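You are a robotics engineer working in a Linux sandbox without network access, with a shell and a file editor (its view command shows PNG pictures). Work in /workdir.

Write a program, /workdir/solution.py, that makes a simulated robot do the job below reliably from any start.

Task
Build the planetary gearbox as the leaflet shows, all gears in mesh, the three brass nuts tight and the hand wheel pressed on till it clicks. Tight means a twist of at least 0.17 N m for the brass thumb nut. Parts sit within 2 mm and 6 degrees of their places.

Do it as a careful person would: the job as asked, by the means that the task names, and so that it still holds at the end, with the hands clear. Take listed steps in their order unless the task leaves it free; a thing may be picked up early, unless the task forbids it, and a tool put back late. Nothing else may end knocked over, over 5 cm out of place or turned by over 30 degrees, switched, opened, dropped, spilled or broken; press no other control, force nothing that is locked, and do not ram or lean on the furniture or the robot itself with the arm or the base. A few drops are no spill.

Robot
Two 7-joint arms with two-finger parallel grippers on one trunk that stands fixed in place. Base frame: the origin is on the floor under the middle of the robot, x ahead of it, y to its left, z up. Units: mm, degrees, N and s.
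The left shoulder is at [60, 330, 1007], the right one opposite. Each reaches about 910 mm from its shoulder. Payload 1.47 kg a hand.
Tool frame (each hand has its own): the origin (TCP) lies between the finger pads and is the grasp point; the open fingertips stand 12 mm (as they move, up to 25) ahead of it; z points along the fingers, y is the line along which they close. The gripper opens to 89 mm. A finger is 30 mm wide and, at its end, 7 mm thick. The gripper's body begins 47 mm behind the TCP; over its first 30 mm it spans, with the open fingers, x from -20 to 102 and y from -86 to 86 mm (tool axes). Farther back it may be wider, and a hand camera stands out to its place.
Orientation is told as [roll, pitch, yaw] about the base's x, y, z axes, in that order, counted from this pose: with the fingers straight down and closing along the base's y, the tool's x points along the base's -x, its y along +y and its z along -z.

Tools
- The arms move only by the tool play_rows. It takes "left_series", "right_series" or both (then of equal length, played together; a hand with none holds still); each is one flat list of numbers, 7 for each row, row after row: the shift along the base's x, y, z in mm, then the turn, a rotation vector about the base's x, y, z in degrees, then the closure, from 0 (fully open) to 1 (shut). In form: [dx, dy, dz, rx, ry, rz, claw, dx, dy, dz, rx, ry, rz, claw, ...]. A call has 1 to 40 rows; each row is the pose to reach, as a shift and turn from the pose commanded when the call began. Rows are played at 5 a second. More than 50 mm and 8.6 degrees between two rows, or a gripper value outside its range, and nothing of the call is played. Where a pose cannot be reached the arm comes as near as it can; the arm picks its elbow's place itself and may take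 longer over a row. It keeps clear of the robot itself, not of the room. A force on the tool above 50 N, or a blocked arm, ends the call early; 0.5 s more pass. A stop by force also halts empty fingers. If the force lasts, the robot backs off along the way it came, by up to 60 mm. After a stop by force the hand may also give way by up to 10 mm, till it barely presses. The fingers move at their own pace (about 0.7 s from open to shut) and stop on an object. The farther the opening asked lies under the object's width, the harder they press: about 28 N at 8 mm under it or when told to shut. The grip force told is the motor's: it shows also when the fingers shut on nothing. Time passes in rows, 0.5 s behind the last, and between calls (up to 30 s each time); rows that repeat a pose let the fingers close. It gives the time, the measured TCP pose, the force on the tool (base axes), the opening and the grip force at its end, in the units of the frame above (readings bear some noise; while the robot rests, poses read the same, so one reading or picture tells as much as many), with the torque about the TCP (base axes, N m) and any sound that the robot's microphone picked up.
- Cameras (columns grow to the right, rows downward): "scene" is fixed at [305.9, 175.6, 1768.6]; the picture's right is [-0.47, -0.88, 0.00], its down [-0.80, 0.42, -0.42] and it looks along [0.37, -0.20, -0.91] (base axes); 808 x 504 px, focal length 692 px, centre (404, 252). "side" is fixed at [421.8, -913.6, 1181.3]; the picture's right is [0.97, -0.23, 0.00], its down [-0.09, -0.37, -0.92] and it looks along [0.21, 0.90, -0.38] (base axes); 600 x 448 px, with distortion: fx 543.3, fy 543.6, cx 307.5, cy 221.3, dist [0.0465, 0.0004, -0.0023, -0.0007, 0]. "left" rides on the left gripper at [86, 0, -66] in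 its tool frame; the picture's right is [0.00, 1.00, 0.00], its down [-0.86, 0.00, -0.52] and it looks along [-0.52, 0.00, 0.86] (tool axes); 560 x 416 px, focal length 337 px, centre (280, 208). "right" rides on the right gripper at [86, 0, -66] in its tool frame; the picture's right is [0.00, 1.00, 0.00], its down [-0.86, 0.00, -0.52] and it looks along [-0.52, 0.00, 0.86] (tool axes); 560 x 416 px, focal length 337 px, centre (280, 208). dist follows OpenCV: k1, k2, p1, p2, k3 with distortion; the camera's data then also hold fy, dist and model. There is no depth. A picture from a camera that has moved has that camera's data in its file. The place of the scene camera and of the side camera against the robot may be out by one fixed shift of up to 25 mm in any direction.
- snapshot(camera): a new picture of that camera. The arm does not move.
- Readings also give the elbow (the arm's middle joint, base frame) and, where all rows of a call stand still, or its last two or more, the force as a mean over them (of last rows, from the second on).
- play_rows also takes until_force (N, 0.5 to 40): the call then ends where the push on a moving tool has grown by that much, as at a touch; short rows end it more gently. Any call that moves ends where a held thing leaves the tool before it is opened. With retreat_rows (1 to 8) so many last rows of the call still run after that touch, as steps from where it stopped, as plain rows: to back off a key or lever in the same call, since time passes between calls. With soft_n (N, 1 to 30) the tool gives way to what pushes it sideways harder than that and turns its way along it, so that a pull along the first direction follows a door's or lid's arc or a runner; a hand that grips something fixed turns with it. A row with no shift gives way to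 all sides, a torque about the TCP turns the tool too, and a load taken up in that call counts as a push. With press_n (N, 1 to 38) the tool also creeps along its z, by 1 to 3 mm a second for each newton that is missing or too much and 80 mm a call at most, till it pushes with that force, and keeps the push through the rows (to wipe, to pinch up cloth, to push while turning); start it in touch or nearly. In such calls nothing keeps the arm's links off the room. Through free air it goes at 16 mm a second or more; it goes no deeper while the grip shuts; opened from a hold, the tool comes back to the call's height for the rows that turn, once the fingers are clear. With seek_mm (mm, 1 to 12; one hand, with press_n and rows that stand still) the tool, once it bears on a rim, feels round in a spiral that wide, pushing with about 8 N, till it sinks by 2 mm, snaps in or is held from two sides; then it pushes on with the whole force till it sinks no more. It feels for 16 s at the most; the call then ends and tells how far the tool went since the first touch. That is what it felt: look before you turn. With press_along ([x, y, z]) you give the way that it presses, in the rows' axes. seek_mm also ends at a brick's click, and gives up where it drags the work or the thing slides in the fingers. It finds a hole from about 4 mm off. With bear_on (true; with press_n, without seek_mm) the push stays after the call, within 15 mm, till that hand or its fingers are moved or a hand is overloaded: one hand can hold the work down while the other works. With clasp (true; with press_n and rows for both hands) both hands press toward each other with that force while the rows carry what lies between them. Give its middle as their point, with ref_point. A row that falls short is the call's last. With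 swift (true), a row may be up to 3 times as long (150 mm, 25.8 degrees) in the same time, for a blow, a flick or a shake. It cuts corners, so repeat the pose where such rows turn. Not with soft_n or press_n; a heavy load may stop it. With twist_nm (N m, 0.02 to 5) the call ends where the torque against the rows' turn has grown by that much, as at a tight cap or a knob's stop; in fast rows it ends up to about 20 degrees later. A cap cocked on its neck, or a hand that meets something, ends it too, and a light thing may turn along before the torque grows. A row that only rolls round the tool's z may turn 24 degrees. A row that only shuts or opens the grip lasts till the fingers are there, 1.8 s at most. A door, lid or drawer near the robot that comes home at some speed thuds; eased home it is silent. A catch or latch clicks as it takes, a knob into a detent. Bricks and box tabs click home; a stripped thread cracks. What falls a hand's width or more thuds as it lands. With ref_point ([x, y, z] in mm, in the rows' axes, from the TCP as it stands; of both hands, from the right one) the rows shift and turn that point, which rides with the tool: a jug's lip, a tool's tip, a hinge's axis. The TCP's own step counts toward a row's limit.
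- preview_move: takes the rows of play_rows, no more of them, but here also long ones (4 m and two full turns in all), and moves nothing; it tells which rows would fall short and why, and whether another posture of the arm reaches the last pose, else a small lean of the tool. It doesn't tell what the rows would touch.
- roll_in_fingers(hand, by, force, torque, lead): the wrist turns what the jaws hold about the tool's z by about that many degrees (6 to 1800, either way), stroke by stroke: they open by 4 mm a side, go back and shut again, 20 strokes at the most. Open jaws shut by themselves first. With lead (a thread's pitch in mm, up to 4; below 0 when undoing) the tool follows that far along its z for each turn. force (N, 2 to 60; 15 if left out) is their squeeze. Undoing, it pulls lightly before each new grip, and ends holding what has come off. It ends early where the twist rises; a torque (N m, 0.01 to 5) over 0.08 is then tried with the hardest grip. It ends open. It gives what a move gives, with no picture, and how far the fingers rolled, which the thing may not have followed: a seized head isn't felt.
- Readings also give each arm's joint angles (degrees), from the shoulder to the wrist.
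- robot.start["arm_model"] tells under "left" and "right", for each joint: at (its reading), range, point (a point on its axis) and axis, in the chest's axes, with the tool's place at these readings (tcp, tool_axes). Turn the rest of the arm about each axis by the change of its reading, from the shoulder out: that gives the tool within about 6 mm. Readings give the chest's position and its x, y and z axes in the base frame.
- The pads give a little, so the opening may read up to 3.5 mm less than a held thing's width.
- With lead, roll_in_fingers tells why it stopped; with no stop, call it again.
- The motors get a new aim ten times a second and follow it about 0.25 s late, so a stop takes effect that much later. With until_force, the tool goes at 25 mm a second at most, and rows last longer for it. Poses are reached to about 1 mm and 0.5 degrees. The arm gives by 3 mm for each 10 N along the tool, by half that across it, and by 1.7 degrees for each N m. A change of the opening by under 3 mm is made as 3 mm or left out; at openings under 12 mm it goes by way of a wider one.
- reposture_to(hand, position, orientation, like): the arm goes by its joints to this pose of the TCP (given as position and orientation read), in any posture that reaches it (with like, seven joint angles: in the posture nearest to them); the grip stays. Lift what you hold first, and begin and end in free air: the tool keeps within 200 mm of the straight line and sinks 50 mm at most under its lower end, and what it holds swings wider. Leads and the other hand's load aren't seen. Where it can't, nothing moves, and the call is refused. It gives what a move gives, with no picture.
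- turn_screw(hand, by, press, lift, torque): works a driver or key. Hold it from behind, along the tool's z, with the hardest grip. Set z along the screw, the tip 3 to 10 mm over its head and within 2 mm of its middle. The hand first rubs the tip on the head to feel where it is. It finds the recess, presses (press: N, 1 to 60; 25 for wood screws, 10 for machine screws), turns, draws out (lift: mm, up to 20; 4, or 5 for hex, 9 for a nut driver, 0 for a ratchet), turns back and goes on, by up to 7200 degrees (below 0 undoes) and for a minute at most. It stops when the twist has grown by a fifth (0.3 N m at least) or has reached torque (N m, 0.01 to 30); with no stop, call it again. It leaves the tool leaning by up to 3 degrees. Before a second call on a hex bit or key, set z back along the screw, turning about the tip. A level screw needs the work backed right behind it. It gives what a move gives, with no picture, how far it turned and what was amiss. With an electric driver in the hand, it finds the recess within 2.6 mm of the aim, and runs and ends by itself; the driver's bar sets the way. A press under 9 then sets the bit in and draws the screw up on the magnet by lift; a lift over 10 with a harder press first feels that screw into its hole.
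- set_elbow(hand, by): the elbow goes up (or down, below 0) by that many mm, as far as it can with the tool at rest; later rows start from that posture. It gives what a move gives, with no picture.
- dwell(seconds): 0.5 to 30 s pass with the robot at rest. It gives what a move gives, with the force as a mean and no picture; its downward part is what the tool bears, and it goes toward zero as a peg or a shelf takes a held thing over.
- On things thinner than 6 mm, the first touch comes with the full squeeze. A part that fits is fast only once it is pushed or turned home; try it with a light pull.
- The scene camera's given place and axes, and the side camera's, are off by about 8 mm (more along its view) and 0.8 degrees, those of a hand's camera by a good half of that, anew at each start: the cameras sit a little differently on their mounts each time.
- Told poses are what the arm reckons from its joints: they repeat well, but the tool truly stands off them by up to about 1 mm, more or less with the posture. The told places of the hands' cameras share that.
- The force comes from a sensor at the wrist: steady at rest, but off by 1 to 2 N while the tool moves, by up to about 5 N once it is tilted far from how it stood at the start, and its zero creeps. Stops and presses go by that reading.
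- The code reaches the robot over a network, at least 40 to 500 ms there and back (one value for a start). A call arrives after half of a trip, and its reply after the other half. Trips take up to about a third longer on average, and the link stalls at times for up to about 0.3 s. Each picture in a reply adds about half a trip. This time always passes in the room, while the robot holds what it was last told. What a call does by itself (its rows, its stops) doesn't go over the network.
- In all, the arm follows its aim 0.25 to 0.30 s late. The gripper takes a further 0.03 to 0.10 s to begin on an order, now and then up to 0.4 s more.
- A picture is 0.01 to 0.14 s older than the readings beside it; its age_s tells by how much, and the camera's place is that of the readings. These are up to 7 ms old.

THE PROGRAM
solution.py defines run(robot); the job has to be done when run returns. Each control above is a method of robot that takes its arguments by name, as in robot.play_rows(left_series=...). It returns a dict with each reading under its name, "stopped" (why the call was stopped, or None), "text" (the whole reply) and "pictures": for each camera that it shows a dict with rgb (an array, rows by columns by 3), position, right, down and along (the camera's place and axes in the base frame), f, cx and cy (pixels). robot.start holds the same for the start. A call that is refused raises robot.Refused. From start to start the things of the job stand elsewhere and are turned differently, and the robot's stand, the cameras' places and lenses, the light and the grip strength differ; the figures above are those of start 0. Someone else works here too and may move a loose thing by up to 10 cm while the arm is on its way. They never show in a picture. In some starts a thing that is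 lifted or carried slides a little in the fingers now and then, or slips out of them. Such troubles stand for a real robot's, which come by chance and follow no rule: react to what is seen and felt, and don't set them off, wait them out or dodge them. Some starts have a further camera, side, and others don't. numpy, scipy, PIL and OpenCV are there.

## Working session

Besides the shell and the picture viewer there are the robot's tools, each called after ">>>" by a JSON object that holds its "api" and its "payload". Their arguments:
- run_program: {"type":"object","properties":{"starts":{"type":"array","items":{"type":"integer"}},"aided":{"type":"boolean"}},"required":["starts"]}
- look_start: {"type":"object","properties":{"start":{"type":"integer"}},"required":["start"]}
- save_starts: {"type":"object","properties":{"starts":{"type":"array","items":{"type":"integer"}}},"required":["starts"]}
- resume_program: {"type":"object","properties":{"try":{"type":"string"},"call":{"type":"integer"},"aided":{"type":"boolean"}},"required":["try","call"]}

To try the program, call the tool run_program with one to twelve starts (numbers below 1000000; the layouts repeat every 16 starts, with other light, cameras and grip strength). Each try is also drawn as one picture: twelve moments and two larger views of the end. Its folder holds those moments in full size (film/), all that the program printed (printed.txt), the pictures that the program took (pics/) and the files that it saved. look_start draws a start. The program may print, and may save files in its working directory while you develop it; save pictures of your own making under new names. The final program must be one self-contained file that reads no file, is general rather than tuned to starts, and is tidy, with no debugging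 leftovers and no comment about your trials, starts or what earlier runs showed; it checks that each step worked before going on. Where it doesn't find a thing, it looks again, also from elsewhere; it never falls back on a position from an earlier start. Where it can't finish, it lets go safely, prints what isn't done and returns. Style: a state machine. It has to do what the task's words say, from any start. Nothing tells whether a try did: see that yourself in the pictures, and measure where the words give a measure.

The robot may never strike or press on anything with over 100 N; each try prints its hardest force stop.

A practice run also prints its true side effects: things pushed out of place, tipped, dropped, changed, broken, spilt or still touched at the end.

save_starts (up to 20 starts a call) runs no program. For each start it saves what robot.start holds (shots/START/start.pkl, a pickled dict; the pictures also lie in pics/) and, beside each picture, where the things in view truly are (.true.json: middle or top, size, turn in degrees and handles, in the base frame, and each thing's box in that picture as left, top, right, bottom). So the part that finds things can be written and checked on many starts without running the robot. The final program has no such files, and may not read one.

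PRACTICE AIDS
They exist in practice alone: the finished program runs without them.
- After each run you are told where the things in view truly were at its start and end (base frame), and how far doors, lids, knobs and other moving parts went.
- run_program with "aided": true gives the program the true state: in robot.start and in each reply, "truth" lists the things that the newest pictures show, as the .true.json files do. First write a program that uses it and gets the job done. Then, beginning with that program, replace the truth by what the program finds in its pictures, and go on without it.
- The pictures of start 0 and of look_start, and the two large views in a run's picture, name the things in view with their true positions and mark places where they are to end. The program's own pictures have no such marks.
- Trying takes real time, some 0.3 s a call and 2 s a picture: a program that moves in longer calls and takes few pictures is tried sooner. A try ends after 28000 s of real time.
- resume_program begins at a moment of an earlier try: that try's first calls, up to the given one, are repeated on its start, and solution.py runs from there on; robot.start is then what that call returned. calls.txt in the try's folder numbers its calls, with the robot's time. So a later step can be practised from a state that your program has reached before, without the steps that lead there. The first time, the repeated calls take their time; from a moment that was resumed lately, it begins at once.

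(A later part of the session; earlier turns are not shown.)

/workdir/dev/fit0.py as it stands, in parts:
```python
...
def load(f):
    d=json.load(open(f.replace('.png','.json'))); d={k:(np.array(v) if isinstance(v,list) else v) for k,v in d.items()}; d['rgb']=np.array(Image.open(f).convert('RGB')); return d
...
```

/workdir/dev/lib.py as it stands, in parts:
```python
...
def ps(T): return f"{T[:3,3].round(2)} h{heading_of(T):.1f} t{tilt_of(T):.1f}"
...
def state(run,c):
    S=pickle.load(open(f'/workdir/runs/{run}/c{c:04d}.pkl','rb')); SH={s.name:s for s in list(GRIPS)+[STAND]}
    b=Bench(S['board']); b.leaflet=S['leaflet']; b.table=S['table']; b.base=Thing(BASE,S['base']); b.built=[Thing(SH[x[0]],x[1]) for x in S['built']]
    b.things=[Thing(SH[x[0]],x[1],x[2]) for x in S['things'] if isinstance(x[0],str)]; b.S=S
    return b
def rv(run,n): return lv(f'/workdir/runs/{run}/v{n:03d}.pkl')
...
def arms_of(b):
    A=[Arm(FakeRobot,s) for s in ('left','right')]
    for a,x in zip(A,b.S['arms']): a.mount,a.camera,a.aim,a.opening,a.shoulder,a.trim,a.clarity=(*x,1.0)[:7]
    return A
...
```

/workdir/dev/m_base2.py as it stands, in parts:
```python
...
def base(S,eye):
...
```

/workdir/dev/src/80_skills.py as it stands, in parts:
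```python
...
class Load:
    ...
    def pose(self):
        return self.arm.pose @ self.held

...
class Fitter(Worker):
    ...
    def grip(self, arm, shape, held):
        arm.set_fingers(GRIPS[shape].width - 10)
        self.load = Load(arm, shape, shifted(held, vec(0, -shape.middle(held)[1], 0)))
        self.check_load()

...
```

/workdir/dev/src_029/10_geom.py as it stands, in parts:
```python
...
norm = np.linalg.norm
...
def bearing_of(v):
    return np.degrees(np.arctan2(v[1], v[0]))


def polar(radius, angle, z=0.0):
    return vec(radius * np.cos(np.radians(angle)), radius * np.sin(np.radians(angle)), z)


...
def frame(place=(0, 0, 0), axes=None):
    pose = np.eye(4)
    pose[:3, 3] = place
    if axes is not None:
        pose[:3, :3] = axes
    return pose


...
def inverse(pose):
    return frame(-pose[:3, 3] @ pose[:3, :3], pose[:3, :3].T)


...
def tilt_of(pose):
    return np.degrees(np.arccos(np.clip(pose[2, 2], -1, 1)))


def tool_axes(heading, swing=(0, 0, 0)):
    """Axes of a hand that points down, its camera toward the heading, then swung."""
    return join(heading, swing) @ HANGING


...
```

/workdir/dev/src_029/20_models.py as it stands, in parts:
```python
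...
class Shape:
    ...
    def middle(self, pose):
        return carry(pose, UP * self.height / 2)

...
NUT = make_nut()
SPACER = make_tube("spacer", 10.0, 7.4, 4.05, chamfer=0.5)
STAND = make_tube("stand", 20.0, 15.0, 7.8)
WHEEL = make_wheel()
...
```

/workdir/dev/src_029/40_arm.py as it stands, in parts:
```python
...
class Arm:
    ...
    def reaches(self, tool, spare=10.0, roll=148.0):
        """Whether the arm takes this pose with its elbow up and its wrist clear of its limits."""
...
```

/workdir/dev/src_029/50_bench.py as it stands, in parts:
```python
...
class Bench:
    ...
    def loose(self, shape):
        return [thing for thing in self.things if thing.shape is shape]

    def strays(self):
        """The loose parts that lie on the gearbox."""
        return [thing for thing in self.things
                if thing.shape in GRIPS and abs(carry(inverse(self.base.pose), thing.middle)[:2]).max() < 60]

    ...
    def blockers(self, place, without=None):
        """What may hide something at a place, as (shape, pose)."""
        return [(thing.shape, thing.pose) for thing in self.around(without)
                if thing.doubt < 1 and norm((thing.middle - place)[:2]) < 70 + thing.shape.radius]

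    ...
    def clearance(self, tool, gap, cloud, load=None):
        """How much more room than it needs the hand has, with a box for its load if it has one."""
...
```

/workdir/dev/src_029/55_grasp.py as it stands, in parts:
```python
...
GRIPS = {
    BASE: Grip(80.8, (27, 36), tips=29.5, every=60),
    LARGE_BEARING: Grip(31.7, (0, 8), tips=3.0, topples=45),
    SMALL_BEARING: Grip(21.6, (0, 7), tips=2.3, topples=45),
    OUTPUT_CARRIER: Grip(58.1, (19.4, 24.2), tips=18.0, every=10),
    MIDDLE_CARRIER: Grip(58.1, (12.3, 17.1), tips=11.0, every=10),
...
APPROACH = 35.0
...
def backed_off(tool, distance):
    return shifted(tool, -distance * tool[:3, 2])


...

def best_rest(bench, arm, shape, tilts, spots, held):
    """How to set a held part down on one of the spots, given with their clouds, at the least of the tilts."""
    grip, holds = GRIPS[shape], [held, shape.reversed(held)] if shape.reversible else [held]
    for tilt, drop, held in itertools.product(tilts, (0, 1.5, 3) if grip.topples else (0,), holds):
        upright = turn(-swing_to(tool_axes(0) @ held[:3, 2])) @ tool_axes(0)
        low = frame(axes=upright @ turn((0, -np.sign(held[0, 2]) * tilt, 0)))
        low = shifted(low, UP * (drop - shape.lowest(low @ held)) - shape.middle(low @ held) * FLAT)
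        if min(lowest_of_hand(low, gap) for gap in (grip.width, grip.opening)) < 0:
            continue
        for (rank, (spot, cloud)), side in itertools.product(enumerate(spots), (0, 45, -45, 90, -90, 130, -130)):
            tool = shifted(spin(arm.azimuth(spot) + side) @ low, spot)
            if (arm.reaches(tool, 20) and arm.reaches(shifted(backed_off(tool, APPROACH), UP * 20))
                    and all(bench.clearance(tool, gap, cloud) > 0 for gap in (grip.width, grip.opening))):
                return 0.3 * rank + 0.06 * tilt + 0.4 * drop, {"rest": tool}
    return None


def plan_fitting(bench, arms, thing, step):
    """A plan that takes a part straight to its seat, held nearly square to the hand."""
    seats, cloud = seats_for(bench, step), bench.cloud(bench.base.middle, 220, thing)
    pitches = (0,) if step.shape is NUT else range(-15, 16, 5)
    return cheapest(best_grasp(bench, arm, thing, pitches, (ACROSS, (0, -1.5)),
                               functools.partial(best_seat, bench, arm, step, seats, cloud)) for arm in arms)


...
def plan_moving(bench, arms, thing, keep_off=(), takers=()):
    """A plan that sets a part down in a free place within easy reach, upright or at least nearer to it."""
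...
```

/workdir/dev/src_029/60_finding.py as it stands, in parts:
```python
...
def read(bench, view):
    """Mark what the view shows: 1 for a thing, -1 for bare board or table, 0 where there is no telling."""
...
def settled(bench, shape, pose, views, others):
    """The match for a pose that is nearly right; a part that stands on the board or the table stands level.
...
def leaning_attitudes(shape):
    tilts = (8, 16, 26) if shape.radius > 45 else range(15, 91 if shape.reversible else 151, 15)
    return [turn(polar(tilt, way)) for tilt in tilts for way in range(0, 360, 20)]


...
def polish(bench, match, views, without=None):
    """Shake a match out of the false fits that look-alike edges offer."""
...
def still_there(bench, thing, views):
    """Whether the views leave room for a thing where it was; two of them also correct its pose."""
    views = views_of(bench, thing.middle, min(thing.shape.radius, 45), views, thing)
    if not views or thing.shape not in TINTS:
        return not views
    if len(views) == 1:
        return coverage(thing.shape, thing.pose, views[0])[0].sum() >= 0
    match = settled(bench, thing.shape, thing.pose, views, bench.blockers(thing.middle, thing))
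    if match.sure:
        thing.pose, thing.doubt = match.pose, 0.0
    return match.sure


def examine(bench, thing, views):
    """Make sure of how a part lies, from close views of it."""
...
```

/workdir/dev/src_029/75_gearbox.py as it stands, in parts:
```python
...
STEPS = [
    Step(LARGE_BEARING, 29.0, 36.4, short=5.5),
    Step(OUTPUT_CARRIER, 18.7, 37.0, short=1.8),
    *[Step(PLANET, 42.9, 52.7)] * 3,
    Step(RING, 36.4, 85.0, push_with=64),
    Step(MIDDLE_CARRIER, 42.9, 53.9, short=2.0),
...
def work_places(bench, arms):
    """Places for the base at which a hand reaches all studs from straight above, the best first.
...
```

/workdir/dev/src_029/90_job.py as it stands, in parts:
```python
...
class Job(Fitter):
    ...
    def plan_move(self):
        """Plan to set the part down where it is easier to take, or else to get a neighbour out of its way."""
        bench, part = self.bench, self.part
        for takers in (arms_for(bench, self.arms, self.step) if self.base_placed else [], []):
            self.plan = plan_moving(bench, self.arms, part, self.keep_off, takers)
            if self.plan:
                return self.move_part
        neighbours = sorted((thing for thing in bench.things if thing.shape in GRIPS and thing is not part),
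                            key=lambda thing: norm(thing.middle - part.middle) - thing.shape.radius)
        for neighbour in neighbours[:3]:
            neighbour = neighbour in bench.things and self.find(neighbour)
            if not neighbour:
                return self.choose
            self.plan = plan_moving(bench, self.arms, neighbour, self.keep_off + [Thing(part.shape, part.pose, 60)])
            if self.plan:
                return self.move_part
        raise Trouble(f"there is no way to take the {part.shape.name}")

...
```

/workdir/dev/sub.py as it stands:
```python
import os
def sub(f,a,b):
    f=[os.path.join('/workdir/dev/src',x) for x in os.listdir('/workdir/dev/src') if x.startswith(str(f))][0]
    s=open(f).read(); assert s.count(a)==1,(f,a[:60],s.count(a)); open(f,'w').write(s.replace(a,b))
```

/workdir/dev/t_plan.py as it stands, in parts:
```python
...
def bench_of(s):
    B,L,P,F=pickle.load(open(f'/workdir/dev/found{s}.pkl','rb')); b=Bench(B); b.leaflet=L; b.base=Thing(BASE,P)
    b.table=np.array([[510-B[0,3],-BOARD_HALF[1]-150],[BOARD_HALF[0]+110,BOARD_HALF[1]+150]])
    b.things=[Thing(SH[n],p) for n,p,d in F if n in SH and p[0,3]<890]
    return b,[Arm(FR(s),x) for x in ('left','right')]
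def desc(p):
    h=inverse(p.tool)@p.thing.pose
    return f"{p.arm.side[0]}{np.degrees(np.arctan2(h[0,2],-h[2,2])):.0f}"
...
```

```bash
cd /workdir/dev; cat > /tmp/e.py <<'E'
from sub import sub
sub(60,"tilts = (8, 16, 26) if shape.radius > 45","tilts = (8, 16, 26, 38, 52, 66) if shape.radius > 45")
sub(60,"""    match = settled(bench, thing.shape, thing.pose, views, bench.blockers(thing.middle, thing))
    if match.sure:
""","""    match = settled(bench, thing.shape, thing.pose, views, bench.blockers(thing.middle, thing))
    if not match.sure and thing in bench.strays():
        match = polish(bench, match, views, thing)
    if match.sure:
""")
sub(55,'''def best_rest(bench''','''def can_retake(bench, arm, shape, pose, cloud):
    """Whether the hand has room to lean over the top of a part that is left lying on its side."""
    top = bearing_of(pose[:3, 2])
    tools = [backed_off(frame(shape.middle(pose), tool_axes(top + way, polar(35, top + 90))), 20) for way in (0, 180)]
    return any(arm.reaches(tool) and bench.clearance(tool, GRIPS[shape].opening, cloud) > 5 for tool in tools)


def best_rest(bench''')
sub(55,"""                    and all(bench.clearance(tool, gap, cloud) > 0 for gap in (grip.width, grip.opening))):
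""","""                    and all(bench.clearance(tool, gap, cloud) > 0 for gap in (grip.width, grip.opening))
                    and (tilt < 90 or can_retake(bench, arm, shape, tool @ held, cloud))):
""")
sub(90,"""        neighbours = sorted((thing for thing in bench.things if thing.shape in GRIPS and thing is not part),
                            key=lambda thing: norm(thing.middle - part.middle) - thing.shape.radius)
        for neighbour in neighbours[:3]:
""","""        gaps = {thing: norm(thing.middle - part.middle) - thing.shape.radius
                for thing in bench.things if thing.shape in GRIPS and thing is not part}
        for neighbour in sorted((thing for thing in gaps if gaps[thing] < 160), key=gaps.get)[:3]:
""")
E
PYTHONPATH=. python3 /tmp/e.py; awk 'length>120{print FILENAME": "FNR}' src/*.py
./py <<'E'
run='029_start9'
b=state(run,839); V=[rv(run,272),rv(run,273)]
for v in V: read(b,v)
th=b.loose(SPACER)[0]; t=time.time(); print(still_there(b,th,V),ps(th.pose),examine(b,th,V),ps(th.pose),time.time()-t)
A=arms_of(b); p=plan_fitting(b,A,th,STEPS[17]); print(p and ps(p.tool)); p=plan_moving(b,A,th); print(p and ps(p.tool))
run='029_start11'
b=state(run,842); A=arms_of(b); th=b.loose(WHEEL)[0]
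p=plan_moving(b,A,th); T=p.rest@inverse(p.tool)@th.pose; print(p.arm.side,ps(T),T[:3,2]); th.pose=T
p=plan_moving(b,A,th); print(p and ps(p.rest@inverse(p.tool)@th.pose))
E
(python3 t_plan.py 0 1 2 3 4 5 6 7 > /tmp/p1.txt 2>&1 & python3 t_plan.py 8 9 10 11 12 13 14 15 > /tmp/p2.txt 2>&1; wait); cat /tmp/p1.txt /tmp/p2.txt | cut -c1-330
```

```text
True [576.5   62.26 836.33] h-1.5 t26.3 True [572.94  60.66 834.4 ] h21.8 t0.9 0.8499183654785156
[562.91  59.28 862.2 ] h135.9 t179.1
[562.91  59.28 862.2 ] h135.9 t179.1
right [ 625.37 -198.49  776.1 ] h12.4 t90.0 [-0.54 -0.84 -0.  ]
[ 620.12 -206.7   752.4 ] h-122.6 t0.0
Still running in the background as job /tmp/bash_jobs.1000/9ca5cfe67e0b (pid 24184).
```

```bash
cat /tmp/p1.txt /tmp/p2.txt | cut -c1-330; cd /workdir/dev; cat t_find.py
```

```text
0 70s [618. -23.] clr inpur0>0 base r0 labe:r ouca:r11>0,r plpl:r plpl:l plpl:l riri:l mica:r plpl:l plpl:l plpl:l riri:lt9 insu:r coco:r smbe:r nunu:l nunu:r25>0,r nunu:lt43 spsp:r hawh:r
1 84s [622.  34.] clr planl-0>0 base r0 labe:r ouca:r plpl:r plpl:l plpl:l riri:r40>0,r mica:r plpl:l plpl:l plpl:l riri:l insu:r coco:rt10 smbe:l nunu:r nunu:r nunu:r spsp:l hawh:r
2 139s [634.  30.] clr planr0>0 base l5 labe:rt41 ouca:r plpl:r plpl:l plpl:l riri:l mica:r plpl:l plpl:l plpl:l riri:l insu:r coco:rt12 smbe:l nunu:r59>10,r nunu:l nunu:l-14>10,l spsp:r hawh:r
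3 51s [622. -68.] base r0 labe:r ouca:r8>0,r plpl:r plpl:l plpl:r riri:l20>0,l mica:r plpl:l plpl:l plpl:l riri:l insu:r coco:r smbe:r nunu:l nunu:r20>0,r nunu:r spsp:r hawh:rt11
4 69s [ 616. -118.] clr planr0>0 clr largr-0>0 base r0 labe:r ouca:r plpl:r plpl:r plpl:r riri:l30>0,r mica:r plpl:l plpl:r plpl:r riri:l insu:r coco:r smbe:r nunu:r nunu:r nunu:r spsp:r20>0,r hawh:r
5 70s [628.  20.] base r5 labe:rt48 ouca:rt6 plpl:l plpl:r plpl:l riri:l mica:r plpl:l plpl:l plpl:l riri:l insu:r coco:rt15 smbe:r nunu:l nunu:r nunu:FAIL[ 518. -248.  747.]t180 spsp:l hawh:r
6 88s [616.  19.] clr ringr20>0 clr nutr0>0 clr planr-0>0 clr planr-0>0 clr planr0>0 base r0 labe:r ouca:FAIL[ 823. -285.  777.]t142 plpl:l56>15,l plpl:l plpl:l15>0,l riri:l mica:r plpl:r plpl:r plpl:r riri:r insu:r coco:r smbe:r8>40,r nunu:lt43 nunu:r nunu:r spsp:r hawh:r
7 56s [640. -77.] clr outpr0>0 base r0 labe:r ouca:r plpl:r plpl:r plpl:r25>0,r riri:l mica:r plpl:l plpl:l plpl:l riri:lt11 insu:r coco:rt14 smbe:rt54 nunu:r nunu:r nunu:r spsp:r hawh:r
8 81s [622. -17.] clr planr0>0 clr inpur0>0 base r0 labe:l ouca:r plpl:r plpl:r plpl:r25>0,r riri:l mica:r plpl:l plpl:rt51 plpl:l riri:lt9 insu:r coco:rt12 smbe:lt46 nunu:r nunu:r nunu:r15>0,r spsp:l hawh:rt9
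9 103s [600.  57.] clr largl0>0 base l0 labe:l ouca:r plpl:l plpl:l plpl:l riri:l mica:r plpl:l plpl:l plpl:l riri:lt13 insu:r coco:rt17 smbe:l-19>5,l nunu:r nunu:l nunu:r spsp:l20>0,l hawh:r
10 73s [616.  16.] clr smalr1>0 clr inpul0>0 base l5 labe:l ouca:r20>0,r plpl:l plpl:l plpl:l riri:l mica:r plpl:l plpl:l plpl:l riri:l insu:l coco:r smbe:r nunu:r nunu:FAIL[ 634. -325.  747.]t180 nunu:r spsp:r hawh:r
11 59s [617. -36.] clr middr0>0 base r0 labe:r ouca:r plpl:l plpl:r plpl:r30>0,r riri:l mica:r plpl:l plpl:l plpl:l riri:lt11 insu:r coco:r smbe:lt45 nunu:r nunu:r nunu:r spsp:l hawh:rt21
12 71s [634. -31.] clr planr0>0 base r0 labe:l ouca:r plpl:l plpl:rt59 plpl:r riri:l mica:r plpl:l plpl:l plpl:l riri:l12>0,l insu:r coco:rt10 smbe:r nunu:l nunu:r nunu:r spsp:r hawh:r
13 84s [634.  66.] clr largl-0>0 clr spacl-0>0 base l5 labe:l ouca:r plpl:l54>15,l plpl:l plpl:l riri:l mica:r plpl:rt62 plpl:l plpl:lt57 riri:lt10 insu:r coco:r smbe:l nunu:l nunu:r nunu:r-0>0,r0>0,r0>0,r0>0,r0>0,FAIL[ 597. -251.  761.]t0 spsp:l hawh:r
14 80s [621. -51.] base r0 labe:l ouca:r plpl:l plpl:rt52 plpl:r riri:l mica:r plpl:l plpl:l plpl:l riri:l29>0,l insu:r25>0,r coco:rt15 smbe:r nunu:l nunu:r nunu:r spsp:l hawh:lt46
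15 76s [ 641. -117.] base r0 labe:lt32 ouca:r plpl:r plpl:l plpl:r riri:r20>0,r mica:r plpl:r plpl:l plpl:l riri:l insu:r coco:r smbe:l0>0,r nunu:FAIL[515.  27. 746.]t180 nunu:r nunu:r0>0,r spsp:r hawh:r
from lib import *
for s in map(int,sys.argv[1:]):
    b,V=survey(s); t0=time.time()
    t1=time.time(); update(b,V); t2=time.time()
    left=list(b.things); bad=[]
    for t in truth(s)[1:]:
        sh=NAMES[t['name']]; t['centre']=vec(*t['centre'])-(polar(6.5,t['yaw']+90) if sh.radius>45 else 0); c=min([x for x in left if x.shape is sh],key=lambda x:norm(x.middle-t['centre']),default=None)
        if c is None or norm(c.middle-t['centre'])>(6 if sh.radius>28 else 3): bad.append(f"MISS {sh.name} {t['centre'].round()} {None if c is None else c.middle.round()}")
        else: left.remove(c)
    print(s,'table',b.table.ravel()[[0,1,3]]+b.board[[0,1,1],3].round(),f'upd {t2-t1:.0f}s',bad,'|',[f"{x.shape.name[:6]}{x.middle.round().astype(int)}t{tilt_of(x.pose):.0f}{'?' if x.doubt else ''}" for x in left][:12],flush=True)
    pickle.dump((b.board,b.leaflet,b.base.pose,[(x.shape.name,x.pose,x.doubt) for x in b.things]),open(f'/workdir/dev/found{s}.pkl','wb'))
```

```bash
cd /workdir/dev; ./py <<'E'
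import lib, t_plan
from t_plan import bench_of, moved
orig=lib.can_retake
for s in (5,10,15):
    b,arms=bench_of(s); b.base.pose=work_places(b,arms)[0][0]
    for t in b.loose(NUT):
        if tilt_of(t.pose)>150:
            b.things=[x for x in b.things if x.shape in (NUT,SPACER,WHEEL,STAND)]
            for f in (orig,lambda *a:True):
                lib.can_retake=f; q=plan_moving(b,arms,t)
                print(s,t.middle.round(),f is orig,q and (t_plan.desc(q),ps(q.rest@inverse(q.tool)@t.pose)))
E
grep -h -A8 "inspect nut .* t1[78]" ../runs/02[78]_*/log.txt | grep "inspect nut\|grip nut" | cut -c1-120 | head -24
```

```text
5 [ 518. -248.  747.] True None
5 [ 518. -248.  747.] False ('l-120', '[705.91 159.77 767.78] h179.6 t100.0')
10 [ 634. -325.  747.] True None
10 [ 634. -325.  747.] False ('r-120', '[ 702.74 -234.31  767.77] h-22.1 t100.0')
15 [515.  27. 746.] True None
15 [515.  27. 746.] False ('r-120', '[591.94  33.24 767.24] h-86.3 t100.0')
  inspect nut v181 [ 518.42 -247.25  754.  ] h78.9 t180.0
  grip nut left g24.1 F[ 0.1 -1.  -0.4] [-4.77  0.   19.75] p-120.0 r-0.0 h49.0
  inspect nut v185 None
  inspect nut v184 [515.2   27.58 753.1 ] h51.9 t180.0
  grip nut right g23.1 F[-0.7  0.5 -0.1] [-3.82  0.02 19.45] p-120.3 r-0.2 h49.0
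  inspect nut v188 [593.    36.22 766.69] h-5.9 t91.0
  inspect nut v169 [515.54  26.22 753.6 ] h148.7 t180.0
  grip nut right g23.7 F[0.1 0.3 1.1] [-4.6   0.01 18.06] p-120.1 r-0.1 h49.1
  inspect nut v173 [595.9   34.35 766.19] h25.4 t89.9
  inspect nut v176 [ 633.76 -323.01  753.8 ] h19.0 t180.0
  grip nut right g23.1 F[-0.6  0.7 -0.1] [-4.48  0.02 18.78] p-120.0 r-0.1 h-82.5
  inspect nut v180 [ 702.89 -230.86  765.84] h88.1 t90.2
```

```bash
cd /workdir/dev; cat > /tmp/e.py <<'E'
from sub import sub
sub(55,"""    tools = [backed_off(frame(shape.middle(pose), tool_axes(top + way, polar(35, top + 90))), 20) for way in (0, 180)]
""","""    tools = [backed_off(frame(shape.middle(pose), tool_axes(top + way, polar(35, top + 90))), APPROACH)
             for way in (0, 180)]
""")
E
PYTHONPATH=. python3 /tmp/e.py; ./py <<'E'
import lib, t_plan
from t_plan import bench_of, moved
orig=lib.can_retake
for s in (5,10,15):
    b,arms=bench_of(s); b.base.pose=work_places(b,arms)[0][0]
    for t in b.loose(NUT):
        if tilt_of(t.pose)>150:
            b.things=[x for x in b.things if x.shape in (NUT,SPACER,WHEEL,STAND)]
            for f in (orig,lambda *a:True):
                lib.can_retake=f; q=plan_moving(b,arms,t)
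                print(s,t.middle.round(),f is orig,q and (t_plan.desc(q),ps(q.rest@inverse(q.tool)@t.pose)))
lib.can_retake=orig
run='029_start11'
b=state(run,842); A=arms_of(b); th=b.loose(WHEEL)[0]
p=plan_moving(b,A,th); T=p.rest@inverse(p.tool)@th.pose; print(p.arm.side,ps(T),T[:3,2]); th.pose=T
p=plan_moving(b,A,th); print(p and ps(p.rest@inverse(p.tool)@th.pose))
E
```

```text
5 [ 518. -248.  747.] True ('l-120', '[705.91 159.77 767.78] h179.6 t100.0')
5 [ 518. -248.  747.] False ('l-120', '[705.91 159.77 767.78] h179.6 t100.0')
10 [ 634. -325.  747.] True ('r-120', '[ 702.74 -234.31  767.77] h-22.1 t100.0')
10 [ 634. -325.  747.] False ('r-120', '[ 702.74 -234.31  767.77] h-22.1 t100.0')
15 [515.  27. 746.] True ('l-120', '[602.56  29.29 767.25] h-119.5 t100.0')
15 [515.  27. 746.] False ('r-120', '[591.94  33.24 767.24] h-86.3 t100.0')
right [ 625.37 -198.49  776.1 ] h12.4 t90.0 [-0.54 -0.84 -0.  ]
[ 620.12 -206.7   752.4 ] h-122.6 t0.0
```

```bash
cd /workdir/dev; mkdir -p found_old; cp found*.pkl found_old/; (timeout 560 python3 t_find.py 0 1 2 5 7 > /tmp/p1.txt 2>&1 & timeout 560 python3 t_find.py 8 9 11 12 13 > /tmp/p2.txt 2>&1; wait); cat /tmp/p1.txt /tmp/p2.txt | cut -c1-330
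```

```text
0 table [ 512. -558.  416.] upd 34s [] | ['hand w[ 602 -427  750]t0', 'nut[ 831 -112  761]t0', 'nut[ 531 -107  747]t0', 'nut[ 542 -244  750]t43', 'stand[ 789 -205  764]t0']
1 table [ 510. -608.  366.] upd 23s [] | ['hand w[ 684 -498  749]t0', 'nut[ 555 -158  761]t0', 'nut[ 596 -429  761]t0', 'nut[ 572 -371  761]t0']
2 table [ 510. -456.  518.] upd 167s ['MISS ring [776. 167. 763.] [725. 165. 763.]'] | ['ring[725 165 763]t0', 'hand w[ 634 -288  764]t0', 'nut[532  93 747]t0', 'nut[535  38 752]t89', 'nut[ 535 -136  752]t89', 'stand[ 787 -104  764]t0']
5 table [ 510. -508.  466.] upd 48s [] | ['hand w[ 655 -303  763]t0', 'nut[532  73 747]t0', 'nut[529   6 747]t0', 'stand[ 786 -156  764]t0', 'nut[ 518 -248  747]t180']
7 table [ 509. -556.  418.] upd 36s [] | ['hand w[ 606 -360  764]t0', 'nut[ 603 -210  761]t0', 'nut[ 615 -257  761]t0', 'nut[ 533 -362  747]t0', 'stand[ 787 -205  764]t0', 'clutte[793  92 764]t0?']
8 table [ 509. -556.  418.] upd 37s [] | ['hand w[ 643 -404  752]t9', 'nut[ 561 -246  761]t0', 'nut[ 593 -329  761]t0', 'nut[ 832 -271  761]t0', 'stand[ 788 -206  764]t0']
9 table [ 509. -441.  533.] upd 31s [] | ['hand w[ 674 -131  764]t0?', 'hand w[673 -69 764]t0', 'nut[618 -54 762]t0', 'nut[ 649 -331  748]t0', 'nut[ 536 -138  762]t0']
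11 table [ 509. -558.  416.] upd 28s [] | ['hand w[ 537 -243  752]t21', 'nut[ 685 -158  760]t0', 'nut[ 667 -404  746]t0', 'nut[ 581 -368  760]t0', 'stand[ 788 -205  763]t0']
12 table [ 510. -559.  415.] upd 35s [] | ['hand w[ 687 -312  764]t0', 'nut[ 553 -367  761]t0', 'nut[529 -80 747]t0', 'nut[ 636 -416  747]t0']
13 table [ 510. -456.  518.] upd 24s [] | ['hand w[ 647 -203  764]t0', 'nut[624 -71 761]t0', 'nut[571 -44 761]t0', 'nut[ 628 -303  747]t0']
```

```bash
cd /workdir/dev; python3 - <<'E'
import pickle
for d in ('found_old','.'):
    print([(n,p[:3,3].round()) for n,p,_ in pickle.load(open(f'{d}/found2.pkl','rb'))[3] if n=='ring'])
E
cp -r src src_030; ./final.sh; cd ..; wc solution.py; python3 -c "import solution; print(solution.run)"; grep -n "open(\|pickle\|truth\|log(" solution.py | head; python3 -m pyflakes solution.py 2>&1 | head; cat dev/src/00_head.py
```

```text
[('ring', array([725., 165., 754.])), ('ring', array([776., 292., 754.]))]
[('ring', array([725., 165., 754.])), ('ring', array([776., 292., 754.]))]
  2818  16104 132632 solution.py
<function run at 0x7fc274990040>
492:        logs = cv2.GaussianBlur(np.log(self.rgb.astype(np.float32) + 6), (0, 0), 0.8)
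1525:        self.merit = (0.6 * self.support + 0.25 * np.log(evidence) + 0.15 * self.fill + 0.2 * np.log(max(self.area, 1))
python3.13: No module named pyflakes
"""Build the planetary gearbox of the leaflet with two arms and their hand cameras.

The robot sets its hand cameras on the gearbox's base, takes stock of the bench, and brings the base within easy
reach. Then, for each step of the leaflet, it finds the part, takes it, lines it up by camera, lowers it by touch
and looks whether it sits. Planets are set to mesh before a ring goes over them, the nuts are twisted tight, and
the hand wheel is pressed until it clicks. After a mishap it looks at the bench anew and takes the step up again.

The class Job, at the end of the file, is the state machine.
"""
```

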